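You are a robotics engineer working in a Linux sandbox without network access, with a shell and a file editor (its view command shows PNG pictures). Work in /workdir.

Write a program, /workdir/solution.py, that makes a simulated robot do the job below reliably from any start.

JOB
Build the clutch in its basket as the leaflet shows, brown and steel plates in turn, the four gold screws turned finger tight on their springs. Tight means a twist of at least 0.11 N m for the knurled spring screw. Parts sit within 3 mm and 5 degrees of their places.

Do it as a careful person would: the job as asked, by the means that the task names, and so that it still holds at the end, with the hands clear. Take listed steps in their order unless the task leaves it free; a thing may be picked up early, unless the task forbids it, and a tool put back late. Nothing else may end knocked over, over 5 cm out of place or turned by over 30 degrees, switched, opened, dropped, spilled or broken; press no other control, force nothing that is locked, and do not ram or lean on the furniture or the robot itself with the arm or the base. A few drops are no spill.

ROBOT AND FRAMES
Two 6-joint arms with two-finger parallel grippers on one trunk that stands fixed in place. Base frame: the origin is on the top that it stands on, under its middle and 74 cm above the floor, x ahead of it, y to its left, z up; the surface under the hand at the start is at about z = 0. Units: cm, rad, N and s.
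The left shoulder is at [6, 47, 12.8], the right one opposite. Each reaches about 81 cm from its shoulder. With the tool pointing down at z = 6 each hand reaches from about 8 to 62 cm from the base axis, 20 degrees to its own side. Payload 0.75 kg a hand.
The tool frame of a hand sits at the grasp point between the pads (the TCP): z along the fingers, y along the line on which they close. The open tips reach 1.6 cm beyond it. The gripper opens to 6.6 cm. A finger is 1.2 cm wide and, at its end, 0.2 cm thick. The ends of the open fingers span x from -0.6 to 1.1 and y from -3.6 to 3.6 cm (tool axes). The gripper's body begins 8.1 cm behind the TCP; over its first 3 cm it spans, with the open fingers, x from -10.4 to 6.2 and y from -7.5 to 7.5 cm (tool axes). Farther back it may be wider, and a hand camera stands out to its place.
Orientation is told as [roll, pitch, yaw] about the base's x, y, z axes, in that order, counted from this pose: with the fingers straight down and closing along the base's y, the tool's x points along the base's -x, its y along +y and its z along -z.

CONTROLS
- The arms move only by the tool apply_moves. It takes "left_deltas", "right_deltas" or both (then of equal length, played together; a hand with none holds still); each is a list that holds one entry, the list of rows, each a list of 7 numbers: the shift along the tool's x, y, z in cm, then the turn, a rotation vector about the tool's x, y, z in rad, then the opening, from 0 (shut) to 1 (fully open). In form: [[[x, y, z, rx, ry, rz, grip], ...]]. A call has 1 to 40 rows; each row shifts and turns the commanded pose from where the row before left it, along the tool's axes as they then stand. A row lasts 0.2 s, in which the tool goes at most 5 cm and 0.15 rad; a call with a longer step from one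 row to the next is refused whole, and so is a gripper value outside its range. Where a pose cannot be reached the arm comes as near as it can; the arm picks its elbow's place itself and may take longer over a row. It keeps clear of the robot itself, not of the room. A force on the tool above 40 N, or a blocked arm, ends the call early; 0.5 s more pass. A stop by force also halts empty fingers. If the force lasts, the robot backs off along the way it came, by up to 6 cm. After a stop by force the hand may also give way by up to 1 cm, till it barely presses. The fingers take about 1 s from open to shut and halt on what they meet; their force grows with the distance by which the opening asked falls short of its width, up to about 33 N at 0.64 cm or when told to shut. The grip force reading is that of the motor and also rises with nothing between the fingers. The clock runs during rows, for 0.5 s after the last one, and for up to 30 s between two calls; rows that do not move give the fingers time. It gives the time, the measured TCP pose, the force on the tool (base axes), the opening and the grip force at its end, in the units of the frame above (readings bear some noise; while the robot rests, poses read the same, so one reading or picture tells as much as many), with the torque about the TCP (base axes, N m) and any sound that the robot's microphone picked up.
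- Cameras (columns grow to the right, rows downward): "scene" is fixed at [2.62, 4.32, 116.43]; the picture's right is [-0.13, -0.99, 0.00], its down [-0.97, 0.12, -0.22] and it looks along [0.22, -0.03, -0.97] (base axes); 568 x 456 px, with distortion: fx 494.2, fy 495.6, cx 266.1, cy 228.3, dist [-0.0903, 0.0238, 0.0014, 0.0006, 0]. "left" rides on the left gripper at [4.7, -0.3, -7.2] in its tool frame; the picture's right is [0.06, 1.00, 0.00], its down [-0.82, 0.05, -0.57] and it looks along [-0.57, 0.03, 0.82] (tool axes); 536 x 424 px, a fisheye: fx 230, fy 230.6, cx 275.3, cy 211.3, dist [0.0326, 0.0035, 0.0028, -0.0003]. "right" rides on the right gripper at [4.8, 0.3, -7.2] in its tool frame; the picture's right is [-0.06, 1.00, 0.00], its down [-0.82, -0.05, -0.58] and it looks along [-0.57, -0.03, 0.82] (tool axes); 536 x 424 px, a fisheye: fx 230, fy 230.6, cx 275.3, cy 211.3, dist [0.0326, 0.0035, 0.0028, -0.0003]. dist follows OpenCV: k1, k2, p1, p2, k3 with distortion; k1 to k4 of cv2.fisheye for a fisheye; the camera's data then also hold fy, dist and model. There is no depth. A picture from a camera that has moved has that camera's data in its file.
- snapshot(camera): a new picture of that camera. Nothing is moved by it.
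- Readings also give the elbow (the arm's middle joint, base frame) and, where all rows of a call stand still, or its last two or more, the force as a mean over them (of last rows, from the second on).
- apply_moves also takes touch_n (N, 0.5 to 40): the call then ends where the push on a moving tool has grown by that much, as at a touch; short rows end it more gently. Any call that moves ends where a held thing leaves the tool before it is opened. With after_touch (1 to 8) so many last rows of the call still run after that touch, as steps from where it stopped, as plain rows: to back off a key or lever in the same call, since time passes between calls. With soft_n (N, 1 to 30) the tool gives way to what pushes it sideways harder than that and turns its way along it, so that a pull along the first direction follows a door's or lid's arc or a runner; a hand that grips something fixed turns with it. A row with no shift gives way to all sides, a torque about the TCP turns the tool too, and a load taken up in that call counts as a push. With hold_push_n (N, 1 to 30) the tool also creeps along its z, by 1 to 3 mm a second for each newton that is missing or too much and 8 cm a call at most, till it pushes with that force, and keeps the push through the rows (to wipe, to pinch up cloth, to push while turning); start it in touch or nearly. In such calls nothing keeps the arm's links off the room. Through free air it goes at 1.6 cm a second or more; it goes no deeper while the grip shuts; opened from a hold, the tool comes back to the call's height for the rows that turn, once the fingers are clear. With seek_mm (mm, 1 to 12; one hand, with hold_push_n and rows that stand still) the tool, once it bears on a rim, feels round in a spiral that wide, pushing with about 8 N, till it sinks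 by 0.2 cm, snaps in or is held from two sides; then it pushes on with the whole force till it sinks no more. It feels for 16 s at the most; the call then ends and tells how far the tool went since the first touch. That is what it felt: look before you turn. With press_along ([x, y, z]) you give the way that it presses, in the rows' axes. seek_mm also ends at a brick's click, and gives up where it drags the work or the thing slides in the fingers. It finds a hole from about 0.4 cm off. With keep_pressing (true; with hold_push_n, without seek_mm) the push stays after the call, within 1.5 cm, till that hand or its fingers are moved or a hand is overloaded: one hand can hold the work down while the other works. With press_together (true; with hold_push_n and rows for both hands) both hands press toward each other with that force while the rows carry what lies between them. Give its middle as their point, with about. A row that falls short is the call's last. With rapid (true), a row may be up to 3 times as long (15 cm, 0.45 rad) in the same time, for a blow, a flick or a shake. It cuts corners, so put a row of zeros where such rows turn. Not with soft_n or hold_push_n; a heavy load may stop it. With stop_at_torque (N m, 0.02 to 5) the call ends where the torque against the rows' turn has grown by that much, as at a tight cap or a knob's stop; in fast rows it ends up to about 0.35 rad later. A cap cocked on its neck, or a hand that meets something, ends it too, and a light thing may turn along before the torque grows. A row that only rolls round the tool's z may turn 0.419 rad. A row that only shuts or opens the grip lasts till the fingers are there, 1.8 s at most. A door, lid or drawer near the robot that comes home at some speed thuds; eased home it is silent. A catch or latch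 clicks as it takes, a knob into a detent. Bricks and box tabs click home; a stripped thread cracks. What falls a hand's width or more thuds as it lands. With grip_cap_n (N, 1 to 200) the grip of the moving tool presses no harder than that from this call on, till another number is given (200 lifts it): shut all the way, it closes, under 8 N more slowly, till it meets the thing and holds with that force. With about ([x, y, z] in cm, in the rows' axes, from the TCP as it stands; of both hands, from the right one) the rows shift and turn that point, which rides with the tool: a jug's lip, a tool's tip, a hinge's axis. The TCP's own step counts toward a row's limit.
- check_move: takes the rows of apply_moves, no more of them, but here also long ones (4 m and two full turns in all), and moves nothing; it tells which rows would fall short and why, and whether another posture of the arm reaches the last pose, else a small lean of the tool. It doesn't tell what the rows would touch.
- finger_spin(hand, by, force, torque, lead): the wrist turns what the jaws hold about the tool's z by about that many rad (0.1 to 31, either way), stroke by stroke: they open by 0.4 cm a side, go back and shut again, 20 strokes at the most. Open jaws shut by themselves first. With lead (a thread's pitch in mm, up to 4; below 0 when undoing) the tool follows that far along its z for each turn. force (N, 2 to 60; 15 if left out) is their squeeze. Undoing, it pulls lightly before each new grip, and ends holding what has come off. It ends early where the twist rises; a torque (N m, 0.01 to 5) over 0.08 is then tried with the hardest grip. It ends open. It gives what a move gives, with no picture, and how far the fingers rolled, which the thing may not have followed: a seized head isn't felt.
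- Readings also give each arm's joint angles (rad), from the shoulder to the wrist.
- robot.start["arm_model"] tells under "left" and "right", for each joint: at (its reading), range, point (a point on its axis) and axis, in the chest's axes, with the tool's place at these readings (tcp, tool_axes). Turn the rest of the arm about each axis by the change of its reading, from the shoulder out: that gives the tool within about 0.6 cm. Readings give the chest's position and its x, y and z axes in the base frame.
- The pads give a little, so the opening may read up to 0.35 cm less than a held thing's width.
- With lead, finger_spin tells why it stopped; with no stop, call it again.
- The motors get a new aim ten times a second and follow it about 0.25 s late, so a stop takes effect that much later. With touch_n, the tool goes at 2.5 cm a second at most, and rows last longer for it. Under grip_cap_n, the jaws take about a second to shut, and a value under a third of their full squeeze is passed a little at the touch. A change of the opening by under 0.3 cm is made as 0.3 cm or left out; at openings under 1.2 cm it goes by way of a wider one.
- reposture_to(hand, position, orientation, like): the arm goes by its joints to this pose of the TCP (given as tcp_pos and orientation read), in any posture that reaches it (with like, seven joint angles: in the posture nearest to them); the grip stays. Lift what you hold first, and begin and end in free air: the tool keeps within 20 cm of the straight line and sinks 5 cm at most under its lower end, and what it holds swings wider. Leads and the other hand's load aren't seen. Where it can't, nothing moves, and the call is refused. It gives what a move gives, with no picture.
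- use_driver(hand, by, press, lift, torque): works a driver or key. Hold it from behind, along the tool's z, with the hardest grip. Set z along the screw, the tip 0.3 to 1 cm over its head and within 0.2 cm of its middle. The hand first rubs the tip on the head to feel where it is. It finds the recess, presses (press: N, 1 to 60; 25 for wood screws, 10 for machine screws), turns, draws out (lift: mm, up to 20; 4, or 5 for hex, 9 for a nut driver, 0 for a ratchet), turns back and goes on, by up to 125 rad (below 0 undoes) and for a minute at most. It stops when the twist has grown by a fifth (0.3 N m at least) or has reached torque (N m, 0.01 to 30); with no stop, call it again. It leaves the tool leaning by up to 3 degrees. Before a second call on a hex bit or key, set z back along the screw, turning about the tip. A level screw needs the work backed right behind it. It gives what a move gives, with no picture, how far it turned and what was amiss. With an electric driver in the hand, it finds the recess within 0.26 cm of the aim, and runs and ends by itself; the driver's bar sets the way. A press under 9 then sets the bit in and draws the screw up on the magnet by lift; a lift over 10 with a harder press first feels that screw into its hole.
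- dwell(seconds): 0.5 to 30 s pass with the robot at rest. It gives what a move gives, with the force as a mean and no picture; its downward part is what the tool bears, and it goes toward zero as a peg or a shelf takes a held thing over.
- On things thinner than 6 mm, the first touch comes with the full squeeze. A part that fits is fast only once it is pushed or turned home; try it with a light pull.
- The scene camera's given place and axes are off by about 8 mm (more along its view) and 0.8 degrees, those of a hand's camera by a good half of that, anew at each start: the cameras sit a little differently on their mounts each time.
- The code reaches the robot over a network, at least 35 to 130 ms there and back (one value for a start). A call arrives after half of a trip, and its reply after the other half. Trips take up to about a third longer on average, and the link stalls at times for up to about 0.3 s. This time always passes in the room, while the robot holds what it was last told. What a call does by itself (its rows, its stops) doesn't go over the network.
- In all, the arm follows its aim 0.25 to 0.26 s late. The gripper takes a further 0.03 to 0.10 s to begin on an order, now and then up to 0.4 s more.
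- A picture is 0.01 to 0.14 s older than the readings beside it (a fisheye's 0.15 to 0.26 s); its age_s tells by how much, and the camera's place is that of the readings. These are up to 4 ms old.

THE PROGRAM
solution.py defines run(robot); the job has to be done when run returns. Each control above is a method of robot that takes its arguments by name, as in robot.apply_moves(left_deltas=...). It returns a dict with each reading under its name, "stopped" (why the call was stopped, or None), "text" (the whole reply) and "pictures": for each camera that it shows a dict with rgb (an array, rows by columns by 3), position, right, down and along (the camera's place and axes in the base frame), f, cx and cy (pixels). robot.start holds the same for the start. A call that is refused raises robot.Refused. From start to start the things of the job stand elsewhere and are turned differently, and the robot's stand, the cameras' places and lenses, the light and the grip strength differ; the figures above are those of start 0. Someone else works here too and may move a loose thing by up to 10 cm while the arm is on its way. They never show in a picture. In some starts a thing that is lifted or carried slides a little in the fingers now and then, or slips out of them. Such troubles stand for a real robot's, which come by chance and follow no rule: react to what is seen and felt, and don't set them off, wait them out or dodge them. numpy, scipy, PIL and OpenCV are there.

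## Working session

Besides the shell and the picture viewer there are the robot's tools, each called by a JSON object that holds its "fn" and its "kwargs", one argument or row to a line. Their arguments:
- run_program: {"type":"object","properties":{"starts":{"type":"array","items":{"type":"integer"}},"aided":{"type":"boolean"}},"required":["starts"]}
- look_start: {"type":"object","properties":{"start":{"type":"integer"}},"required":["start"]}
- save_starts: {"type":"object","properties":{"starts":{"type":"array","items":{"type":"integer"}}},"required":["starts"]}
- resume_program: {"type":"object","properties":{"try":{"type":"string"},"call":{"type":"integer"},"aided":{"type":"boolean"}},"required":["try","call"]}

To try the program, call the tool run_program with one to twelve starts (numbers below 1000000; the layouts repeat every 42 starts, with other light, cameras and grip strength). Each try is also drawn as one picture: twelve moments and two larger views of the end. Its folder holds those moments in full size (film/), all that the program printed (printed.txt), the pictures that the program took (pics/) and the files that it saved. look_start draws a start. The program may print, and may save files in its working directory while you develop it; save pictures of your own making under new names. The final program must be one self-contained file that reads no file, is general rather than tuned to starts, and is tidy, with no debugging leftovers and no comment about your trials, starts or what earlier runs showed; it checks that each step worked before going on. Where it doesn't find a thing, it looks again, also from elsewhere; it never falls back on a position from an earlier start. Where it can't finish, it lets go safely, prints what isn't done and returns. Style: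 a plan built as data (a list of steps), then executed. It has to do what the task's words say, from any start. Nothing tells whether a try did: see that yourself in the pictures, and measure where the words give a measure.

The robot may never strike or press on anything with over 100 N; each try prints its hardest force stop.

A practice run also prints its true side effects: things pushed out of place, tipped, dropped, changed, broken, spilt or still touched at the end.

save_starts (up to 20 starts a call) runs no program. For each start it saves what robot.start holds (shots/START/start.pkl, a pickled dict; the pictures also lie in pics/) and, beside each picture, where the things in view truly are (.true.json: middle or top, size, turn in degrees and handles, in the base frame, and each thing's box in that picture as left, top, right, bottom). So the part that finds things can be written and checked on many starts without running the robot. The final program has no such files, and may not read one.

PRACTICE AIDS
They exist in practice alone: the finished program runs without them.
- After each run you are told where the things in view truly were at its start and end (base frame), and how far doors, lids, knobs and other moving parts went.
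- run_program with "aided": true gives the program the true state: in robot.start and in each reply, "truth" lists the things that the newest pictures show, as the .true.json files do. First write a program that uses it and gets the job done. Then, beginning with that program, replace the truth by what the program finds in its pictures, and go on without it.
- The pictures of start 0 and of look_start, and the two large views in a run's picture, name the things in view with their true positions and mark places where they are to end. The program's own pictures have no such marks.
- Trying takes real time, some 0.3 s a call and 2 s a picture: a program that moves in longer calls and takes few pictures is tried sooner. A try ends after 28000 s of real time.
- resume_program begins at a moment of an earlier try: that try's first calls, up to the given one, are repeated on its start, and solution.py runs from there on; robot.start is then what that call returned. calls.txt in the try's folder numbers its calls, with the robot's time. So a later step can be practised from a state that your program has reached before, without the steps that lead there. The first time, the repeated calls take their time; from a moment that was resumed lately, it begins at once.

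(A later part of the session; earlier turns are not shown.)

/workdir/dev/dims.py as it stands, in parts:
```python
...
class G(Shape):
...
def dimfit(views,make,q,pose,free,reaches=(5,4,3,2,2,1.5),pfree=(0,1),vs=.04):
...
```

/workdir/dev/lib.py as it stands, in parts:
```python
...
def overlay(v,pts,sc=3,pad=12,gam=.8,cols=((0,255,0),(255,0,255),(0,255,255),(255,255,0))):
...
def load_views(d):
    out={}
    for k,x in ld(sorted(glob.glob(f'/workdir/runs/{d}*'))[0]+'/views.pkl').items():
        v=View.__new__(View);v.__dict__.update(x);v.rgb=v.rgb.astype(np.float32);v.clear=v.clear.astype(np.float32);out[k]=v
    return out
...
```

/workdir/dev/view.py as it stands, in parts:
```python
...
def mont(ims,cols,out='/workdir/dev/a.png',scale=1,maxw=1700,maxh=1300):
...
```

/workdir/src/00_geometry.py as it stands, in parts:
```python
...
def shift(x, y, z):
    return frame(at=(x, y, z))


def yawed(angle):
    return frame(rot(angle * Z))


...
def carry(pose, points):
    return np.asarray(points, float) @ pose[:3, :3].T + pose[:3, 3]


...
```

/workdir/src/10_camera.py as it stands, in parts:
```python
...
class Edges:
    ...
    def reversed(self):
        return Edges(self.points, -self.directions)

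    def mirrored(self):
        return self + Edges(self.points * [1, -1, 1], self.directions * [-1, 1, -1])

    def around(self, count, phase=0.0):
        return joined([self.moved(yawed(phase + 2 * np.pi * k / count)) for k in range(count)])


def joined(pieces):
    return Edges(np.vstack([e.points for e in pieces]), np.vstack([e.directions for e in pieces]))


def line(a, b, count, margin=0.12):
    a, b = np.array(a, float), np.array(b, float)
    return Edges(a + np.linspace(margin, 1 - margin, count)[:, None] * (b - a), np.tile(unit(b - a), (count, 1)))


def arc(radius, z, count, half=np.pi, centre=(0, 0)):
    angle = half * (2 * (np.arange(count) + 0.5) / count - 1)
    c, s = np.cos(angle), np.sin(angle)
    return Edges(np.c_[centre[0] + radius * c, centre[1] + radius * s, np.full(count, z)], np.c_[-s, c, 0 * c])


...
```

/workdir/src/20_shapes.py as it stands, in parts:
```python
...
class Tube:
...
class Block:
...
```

View /workdir/dev/a.png

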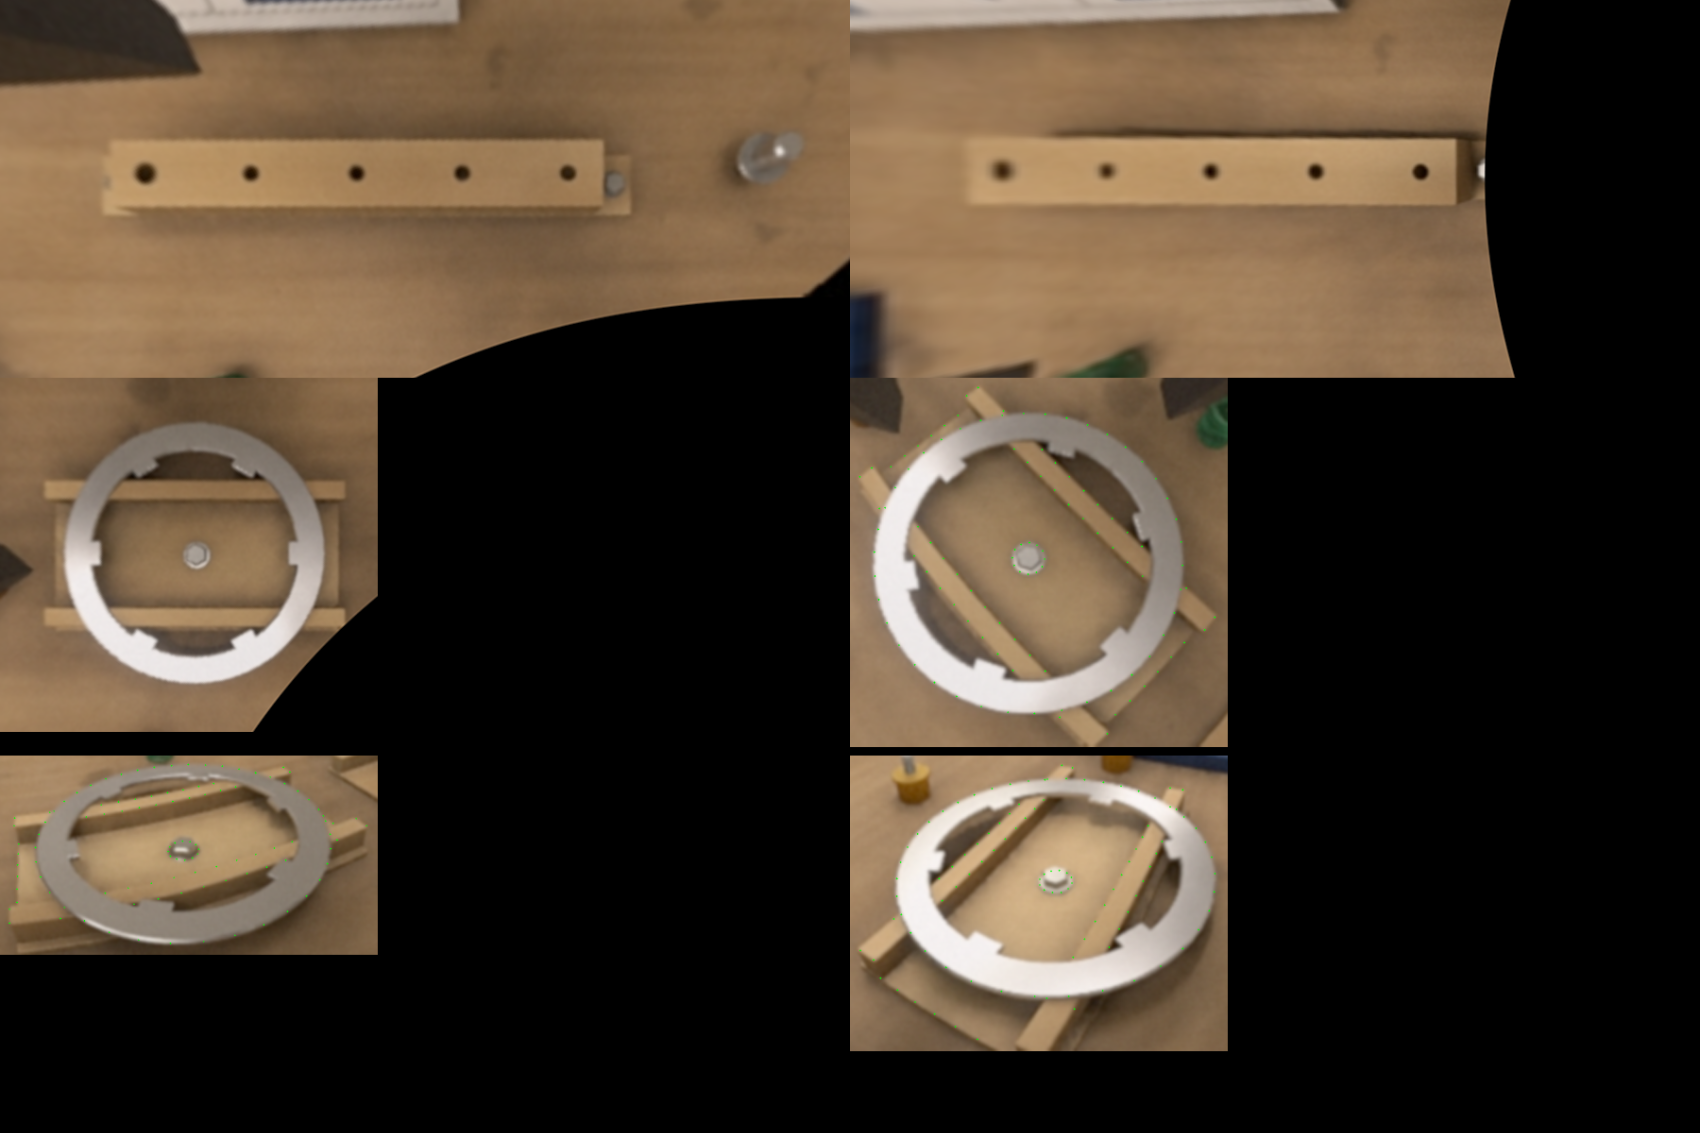

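```bash
cd /workdir/dev && cat > t.py <<'E'
from dims import *
V=load_views('008')
def box(c,h):
    P=[]
    for ax in range(3):
        for s in(1,-1):
            for t in (1,-1):
                a=np.zeros(3);a[(ax+1)%3]=s;a[(ax+2)%3]=t;b=a.copy();a[ax]=-1;b[ax]=1
                P.append(np.linspace(a,b,int(h[ax]*5)+2)*h+c)
    return np.vstack(P)
def finger(w):
    S=np.array([[1.61,-.17,.81,0,.2],[-1.07,-1.15,1.55,.27,1.35],[-4.5,-2.4,2.6,.6,2.3],[-7.5,-3,3,.7,2.4]])
    P=[]
    for a,b in zip(S,S[1:]):
        for r in np.linspace(a,b,12):
            P+=[(x,s*(y+w/2),r[0]) for x in r[1:3] for y in r[3:] for s in(1,-1)]
    return np.array(P)
ims=[]
for k in('hand00','hand10','hand20','hand01','hand11','hand21'):
    v=V[k];T=v.other
    ims.append(overlay(v,[carry(T,finger(3)),carry(T,box((0,0,-10.),(2.2,7.5,1.9))),carry(T,box((5.1,0,-8.8),(1.1,1.1,1.1))),carry(T,box((-7.7,0,-13),(2.7,3,2.8)))],3 if k[-1]=='0' else 2,20,.5))
mont(ims,3)
E
python t.py
```

```text
(no output)
```

View /workdir/dev/a.png

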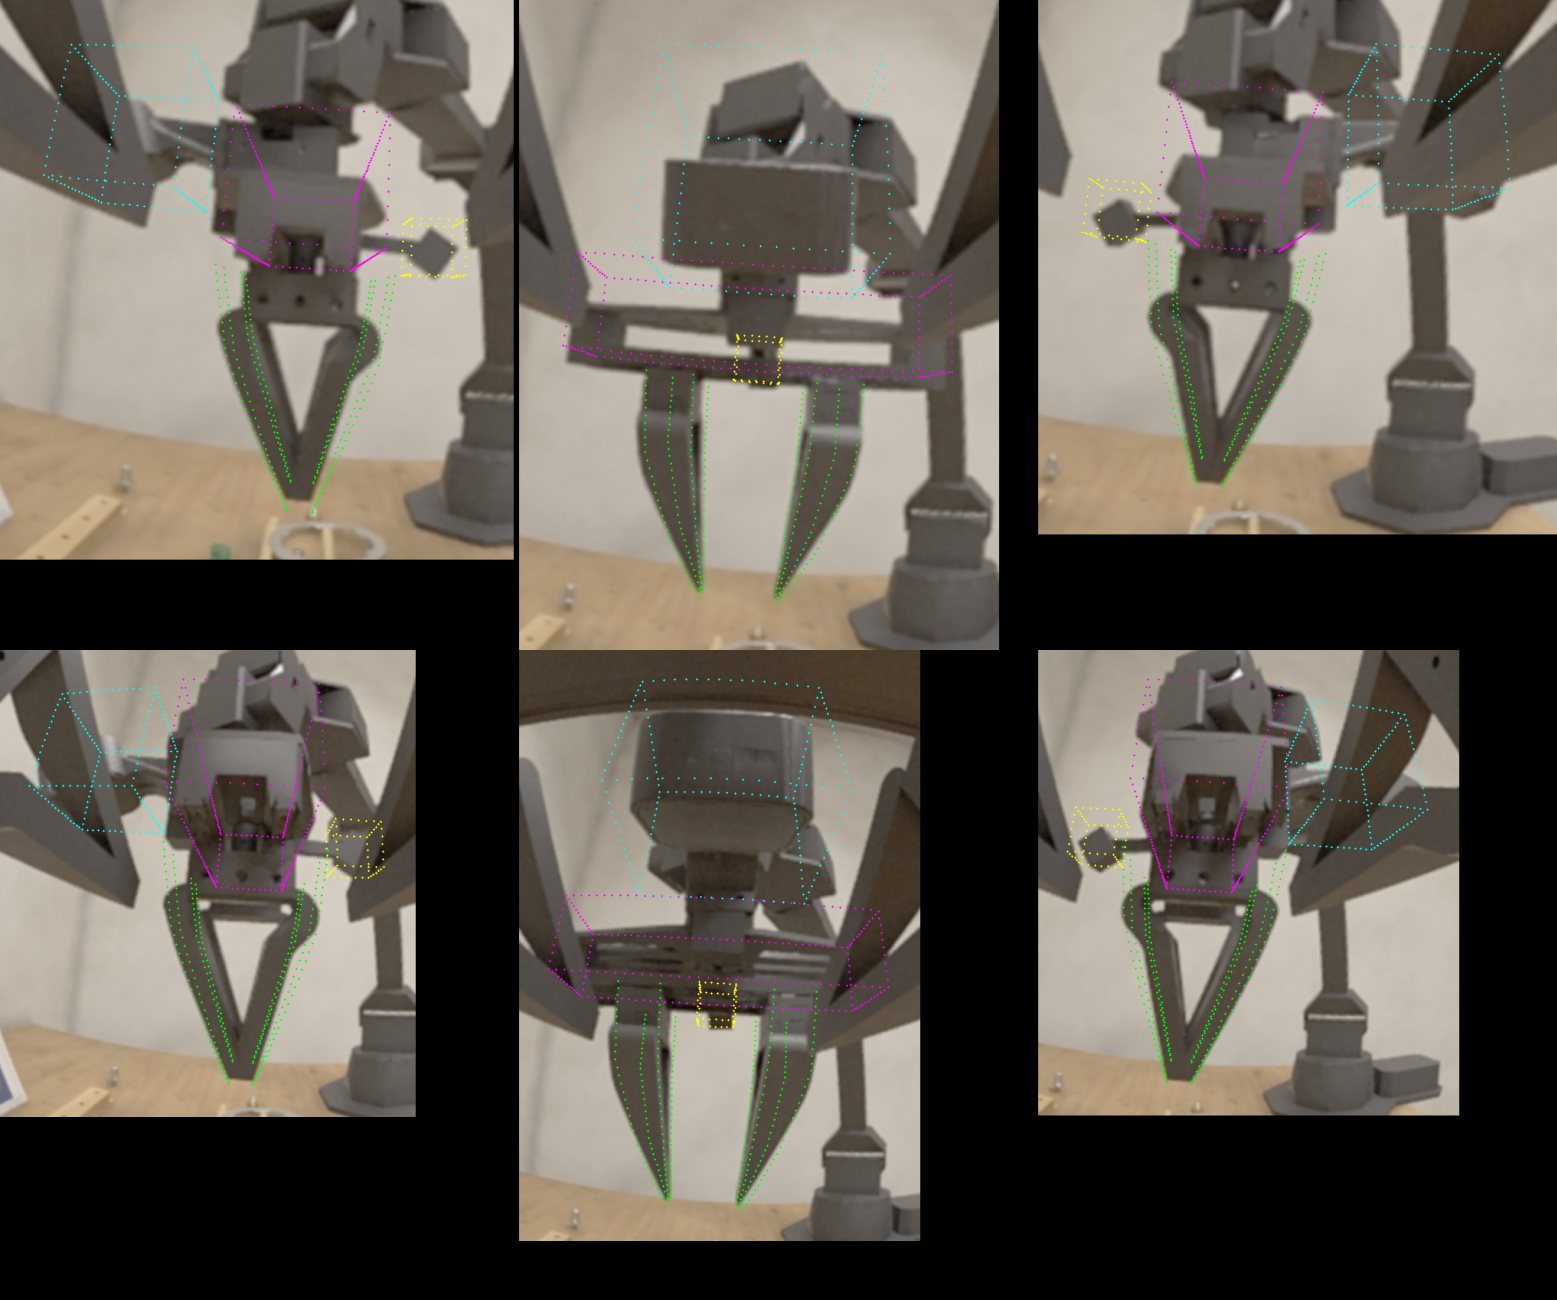

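```bash
cd /workdir/dev && cat > t.py <<'E'
from dims import *
V=load_views('008');ims=[]
def brown(q):
    return G([Tube(5.5,0,.3,q['i'])],lambda e:arc(q['o'],.3,6,.26).around(8,np.pi/8)+arc(q['i'],.3,48).reversed()+(line((q['t'],-q['w'],q['z']),(q['t'],q['w'],q['z']),4)+line((q['t'],q['w'],q['z']),(5.5,q['w'],q['z']),3,.25).mirrored()).around(8))
q=dict(o=5.5,i=4.35,t=6.3,w=.6,z=.22)
ims+=dimfit([V[k] for k in('brown0','brown2')],brown,q,shift(27.55,18.8,1.3),['o','i','w','z'],(5,3,2,1.5),(0,1,2,5),.06)
def steel(q):
    return G([Tube(5.5,0,.2,q['i'])],lambda e:arc(5.5,.2,56)+arc(q['i'],.2,6,.36).around(6).reversed()+(line((q['t'],q['w'],.2),(q['t'],-q['w'],.2),4)+line((q['i'],q['w'],.2),(q['t'],q['w'],.2),2,.35).mirrored()).around(6,np.pi/6))
q=dict(i=4.31,t=3.93,w=.5)
ims+=dimfit([V[k] for k in('steel0','steel2','steel3')],steel,q,shift(27.6,-19.2,1.25),list(q),(5,3,2,1.5),(0,1,2,5),.06)
def rack(q):
    b=Block((0,0,q['h']/2),(q['w'],q['l'],q['h']/2));c=[np.add(b.centre,np.multiply(b.half,(x,y,1))) for x,y in((1,-1),(1,1),(-1,1),(-1,-1))]
    return G([b],lambda e:joined([line(p,r,k,.05) for p,r,k in zip(c,c[1:]+c[:1],(20,4,20,4))]+[arc(q['r'] if k<2 else q['R'],q['h'],10,centre=(0,k*q['s'])) for k in range(-2,3)]+[line((q['w'],q['f'],.3),(-q['w'],q['f'],.3),4).mirrored(),arc(.6,.4,10,centre=(0,q['b'])).mirrored()]))
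q=dict(h=2.15,w=1.48,l=10.6,r=.36,R=.46,s=4.55,f=12.6,b=11.7)
ims+=dimfit([V[k] for k in('rack0','rack1','rack2')],rack,q,shift(46.7,-27.05,0),list(q),(8,5,3,2,1.5),(0,1,5),.06)
def leaf(q):
    c=[(0,21,q['z']),(0,-21,q['z']),(q['b'],-21,q['h']),(q['b'],21,q['h'])]
    return G([Block((9,0,-1),(1,1,1))],lambda e:joined([line(p,r,20,.05) for p,r in zip(c,c[1:]+c[:1])]))
q=dict(z=.1,b=13,h=26.5)
ims+=dimfit([V[k] for k in('leaf0','leaf1','rack1','rack2','steel2')],leaf,q,shift(62.9,-10.1,0)@yawed(np.radians(2))@shift(-9.65,0,0),['b','h'],(14,8,5,3,2,1.5),(0,1,5),.06)
mont(ims,4)
E
python t.py
```

```text
{'o': 5.569, 'i': 4.33, 't': 6.3, 'w': 0.587, 'z': 0.362} [27.565 18.758  1.216] -0.1 0.21 [[0.0, 0.08, 0.01], [-0.0, -0.01, -0.04]]
{'i': 4.377, 't': 3.971, 'w': 0.501} [ 27.581 -19.218   1.218] -0.1 0.19 [[-0.0, -0.0, 0.06], [-0.09, 0.01, -0.01], [0.07, -0.13, -0.0]]
{'h': 2.202, 'w': 1.425, 'l': 10.59, 'r': 0.315, 'R': 0.436, 's': 4.534, 'f': 12.429, 'b': 11.526} [ 46.753 -27.024   0.   ] -0.1 0.11 [[-0.02, -0.01, -0.02], [0.0, 0.02, -0.01], [0.01, -0.09, 0.01]]
{'z': 0.1, 'b': 14.75, 'h': 26.113} [ 53.569 -10.62    0.   ] 2.1 0.1 [[0.43, -0.19, -0.4], [-0.22, 0.0, 0.01], [-0.66, -0.0, 0.0], [-0.0, -0.28, -0.42], [0.01, 0.01, -0.42]]
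```

View /workdir/dev/a.png

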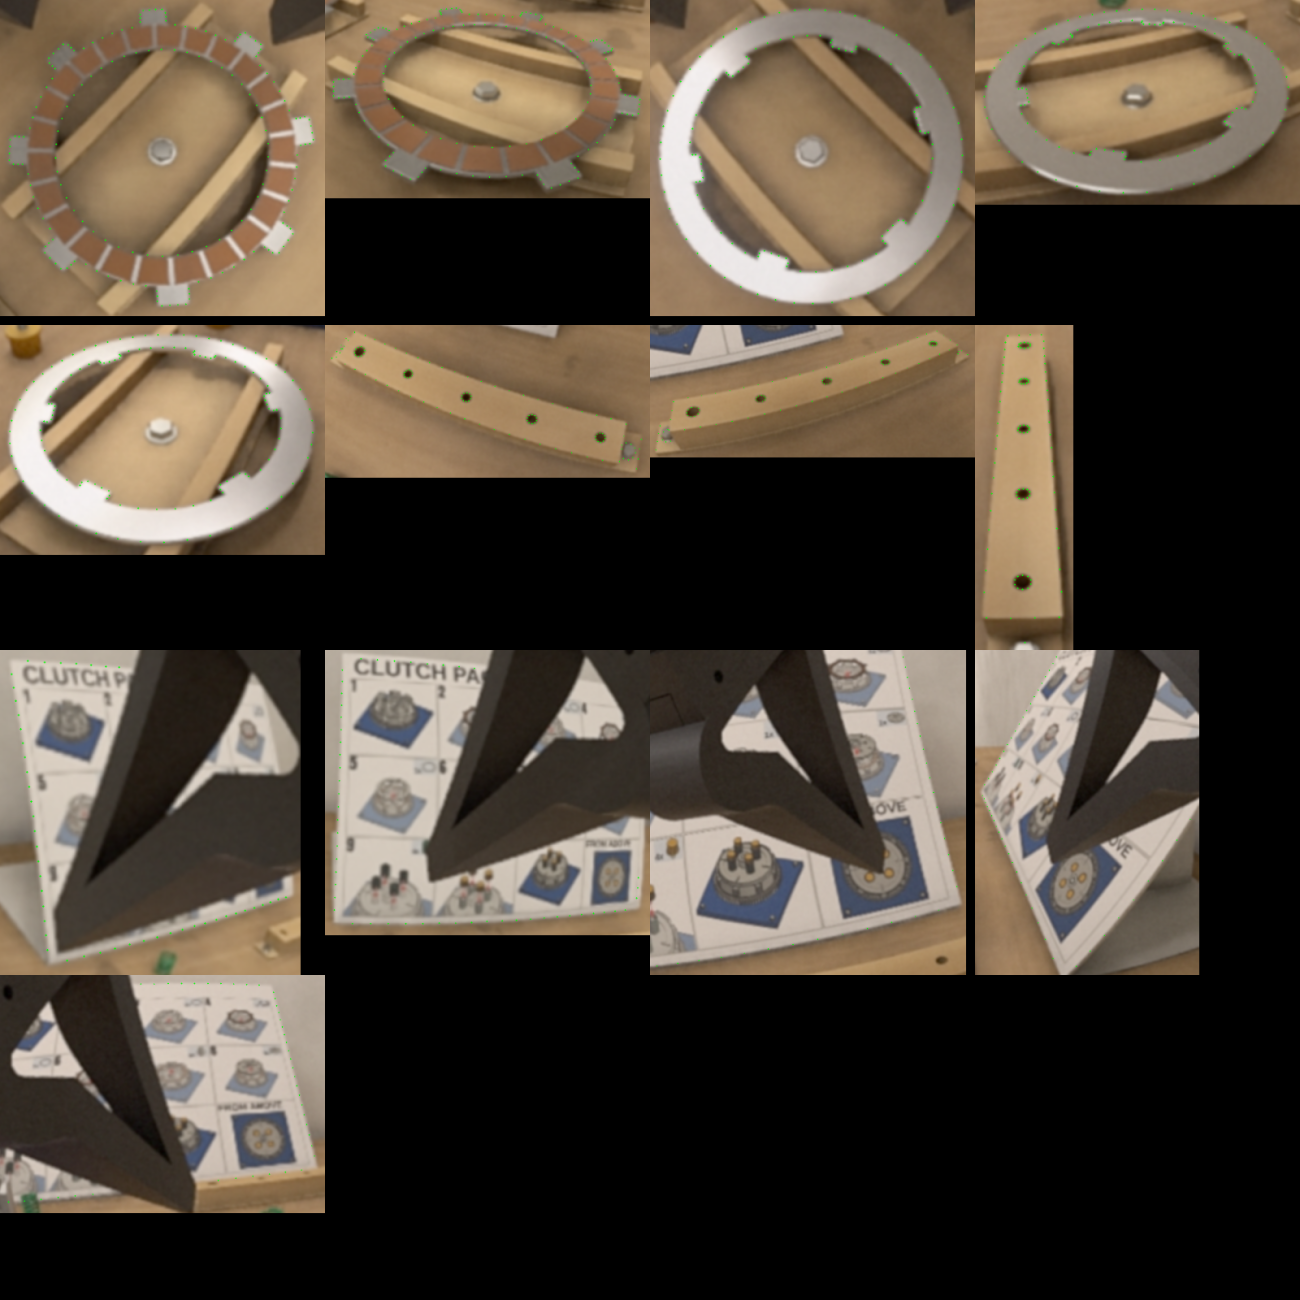

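```bash
cd /workdir && ls -la . src dev runs && wc -l src/*.py dev/*.py
```

```text
.:
total 72
drwxr-xr-x  8 agent agent  4096 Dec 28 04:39 .
drwxr-xr-x 22 root  root   4096 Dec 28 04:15 ..
drwxr-xr-x  2 agent agent  4096 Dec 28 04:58 dev
drwxr-xr-x  2 agent agent  4096 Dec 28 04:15 pics
drwxr-xr-x 10 agent agent  4096 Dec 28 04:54 runs
drwxr-xr-x 49 agent agent  4096 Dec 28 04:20 shots
-rw-r--r--  1 agent agent 34250 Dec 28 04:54 solution.py
drwxr-xr-x  2 agent agent  4096 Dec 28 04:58 src
drwxr-xr-x  3 agent agent  4096 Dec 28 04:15 start0

dev:
total 87248
drwxr-xr-x 2 agent agent     4096 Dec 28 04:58 .
drwxr-xr-x 8 agent agent     4096 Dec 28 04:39 ..
-rw-r--r-- 1 agent agent  1249940 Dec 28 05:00 a.png
-rw-r--r-- 1 agent agent  2562805 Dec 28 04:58 b.png
-rw-r--r-- 1 agent agent     1975 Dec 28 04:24 ba0.py
-rw-r--r-- 1 agent agent     1613 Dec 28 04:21 base.py
-rw-r--r-- 1 agent agent      366 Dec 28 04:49 build.py
-rw-r--r-- 1 agent agent   829774 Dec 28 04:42 calib1.pkl
-rw-r--r-- 1 agent agent     1207 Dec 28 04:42 calib1.py
-rw-r--r-- 1 agent agent   160078 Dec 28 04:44 calib2.pkl
-rw-r--r-- 1 agent agent     2875 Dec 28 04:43 calib2.py
-rw-r--r-- 1 agent agent      432 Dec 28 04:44 calib3.py
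-rw-r--r-- 1 agent agent     1578 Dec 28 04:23 cam.py
-rw-r--r-- 1 agent agent  4136674 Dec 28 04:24 cams0.pkl
-rw-r--r-- 1 agent agent     3600 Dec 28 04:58 dims.py
-rw-r--r-- 1 agent agent     1030 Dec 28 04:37 fing.py
-rw-r--r-- 1 agent agent     2952 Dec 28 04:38 fing2.py
-rw-r--r-- 1 agent agent     1144 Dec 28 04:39 fing3.py
-rw-r--r-- 1 agent agent      984 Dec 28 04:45 fing4.py
-rw-r--r-- 1 agent agent     1388 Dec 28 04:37 fric.py
-rw-r--r-- 1 agent agent 80092720 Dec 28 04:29 g2.pkl
-rw-r--r-- 1 agent agent     6639 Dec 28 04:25 geo.py
-rw-r--r-- 1 agent agent     3508 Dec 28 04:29 geo2.py
-rw-r--r-- 1 agent agent     1304 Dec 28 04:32 kin.py
-rw-r--r-- 1 agent agent     2774 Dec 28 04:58 lib.py
-rw-r--r-- 1 agent agent      839 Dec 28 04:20 mont.py
-rw-r--r-- 1 agent agent     1113 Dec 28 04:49 rec.py
-rw-r--r-- 1 agent agent   153207 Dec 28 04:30 steps.pkl
-rw-r--r-- 1 agent agent      824 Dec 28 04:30 steps.py
-rw-r--r-- 1 agent agent     1887 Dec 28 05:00 t.py
-rw-r--r-- 1 agent agent      559 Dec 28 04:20 truth.py
-rw-r--r-- 1 agent agent    24352 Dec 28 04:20 truth.txt
-rw-r--r-- 1 agent agent      770 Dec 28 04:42 view.py
-rw-r--r-- 1 agent agent     2595 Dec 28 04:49 x1.py
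-rw-r--r-- 1 agent agent      915 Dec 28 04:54 x2.py
-rw-r--r-- 1 agent agent     2438 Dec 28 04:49 xbase.py

runs:
total 40
drwxr-xr-x 10 agent agent 4096 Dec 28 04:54 .
drwxr-xr-x  8 agent agent 4096 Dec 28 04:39 ..
drwxr-xr-x  3 agent agent 4096 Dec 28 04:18 002_start1
drwxr-xr-x  4 agent agent 4096 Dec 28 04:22 005_start0
drwxr-xr-x  4 agent agent 4096 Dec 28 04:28 006_start0
drwxr-xr-x  4 agent agent 4096 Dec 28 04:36 007_start0
drwxr-xr-x  4 agent agent 4096 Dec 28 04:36 007_start15
drwxr-xr-x  4 agent agent 4096 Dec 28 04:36 007_start21
drwxr-xr-x  4 agent agent 4096 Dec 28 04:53 008_start0
drwxr-xr-x  4 agent agent 4096 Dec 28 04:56 009_start0

src:
total 52
drwxr-xr-x 2 agent agent  4096 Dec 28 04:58 .
drwxr-xr-x 8 agent agent  4096 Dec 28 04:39 ..
-rw-r--r-- 1 agent agent  2827 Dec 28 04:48 00_geometry.py
-rw-r--r-- 1 agent agent  7052 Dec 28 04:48 10_camera.py
-rw-r--r-- 1 agent agent   669 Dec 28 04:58 15_colours.py
-rw-r--r-- 1 agent agent  3959 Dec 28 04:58 20_shapes.py
-rw-r--r-- 1 agent agent  2698 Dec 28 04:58 25_clutch.py
-rw-r--r-- 1 agent agent 12435 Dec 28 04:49 30_arm.py
-rw-r--r-- 1 agent agent  3142 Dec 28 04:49 40_calibration.py
  115 src/00_geometry.py
  164 src/10_camera.py
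   22 src/15_colours.py
  100 src/20_shapes.py
   55 src/25_clutch.py
  252 src/30_arm.py
   64 src/40_calibration.py
   35 dev/ba0.py
   27 dev/base.py
    7 dev/build.py
   21 dev/calib1.py
   55 dev/calib2.py
    7 dev/calib3.py
   30 dev/cam.py
   49 dev/dims.py
   21 dev/fing.py
   42 dev/fing2.py
   17 dev/fing3.py
   18 dev/fing4.py
   21 dev/fric.py
  114 dev/geo.py
   52 dev/geo2.py
   27 dev/kin.py
   49 dev/lib.py
   14 dev/mont.py
   28 dev/rec.py
   15 dev/steps.py
   21 dev/t.py
   14 dev/truth.py
   12 dev/view.py
   43 dev/x1.py
   17 dev/x2.py
   41 dev/xbase.py
 1569 total
```

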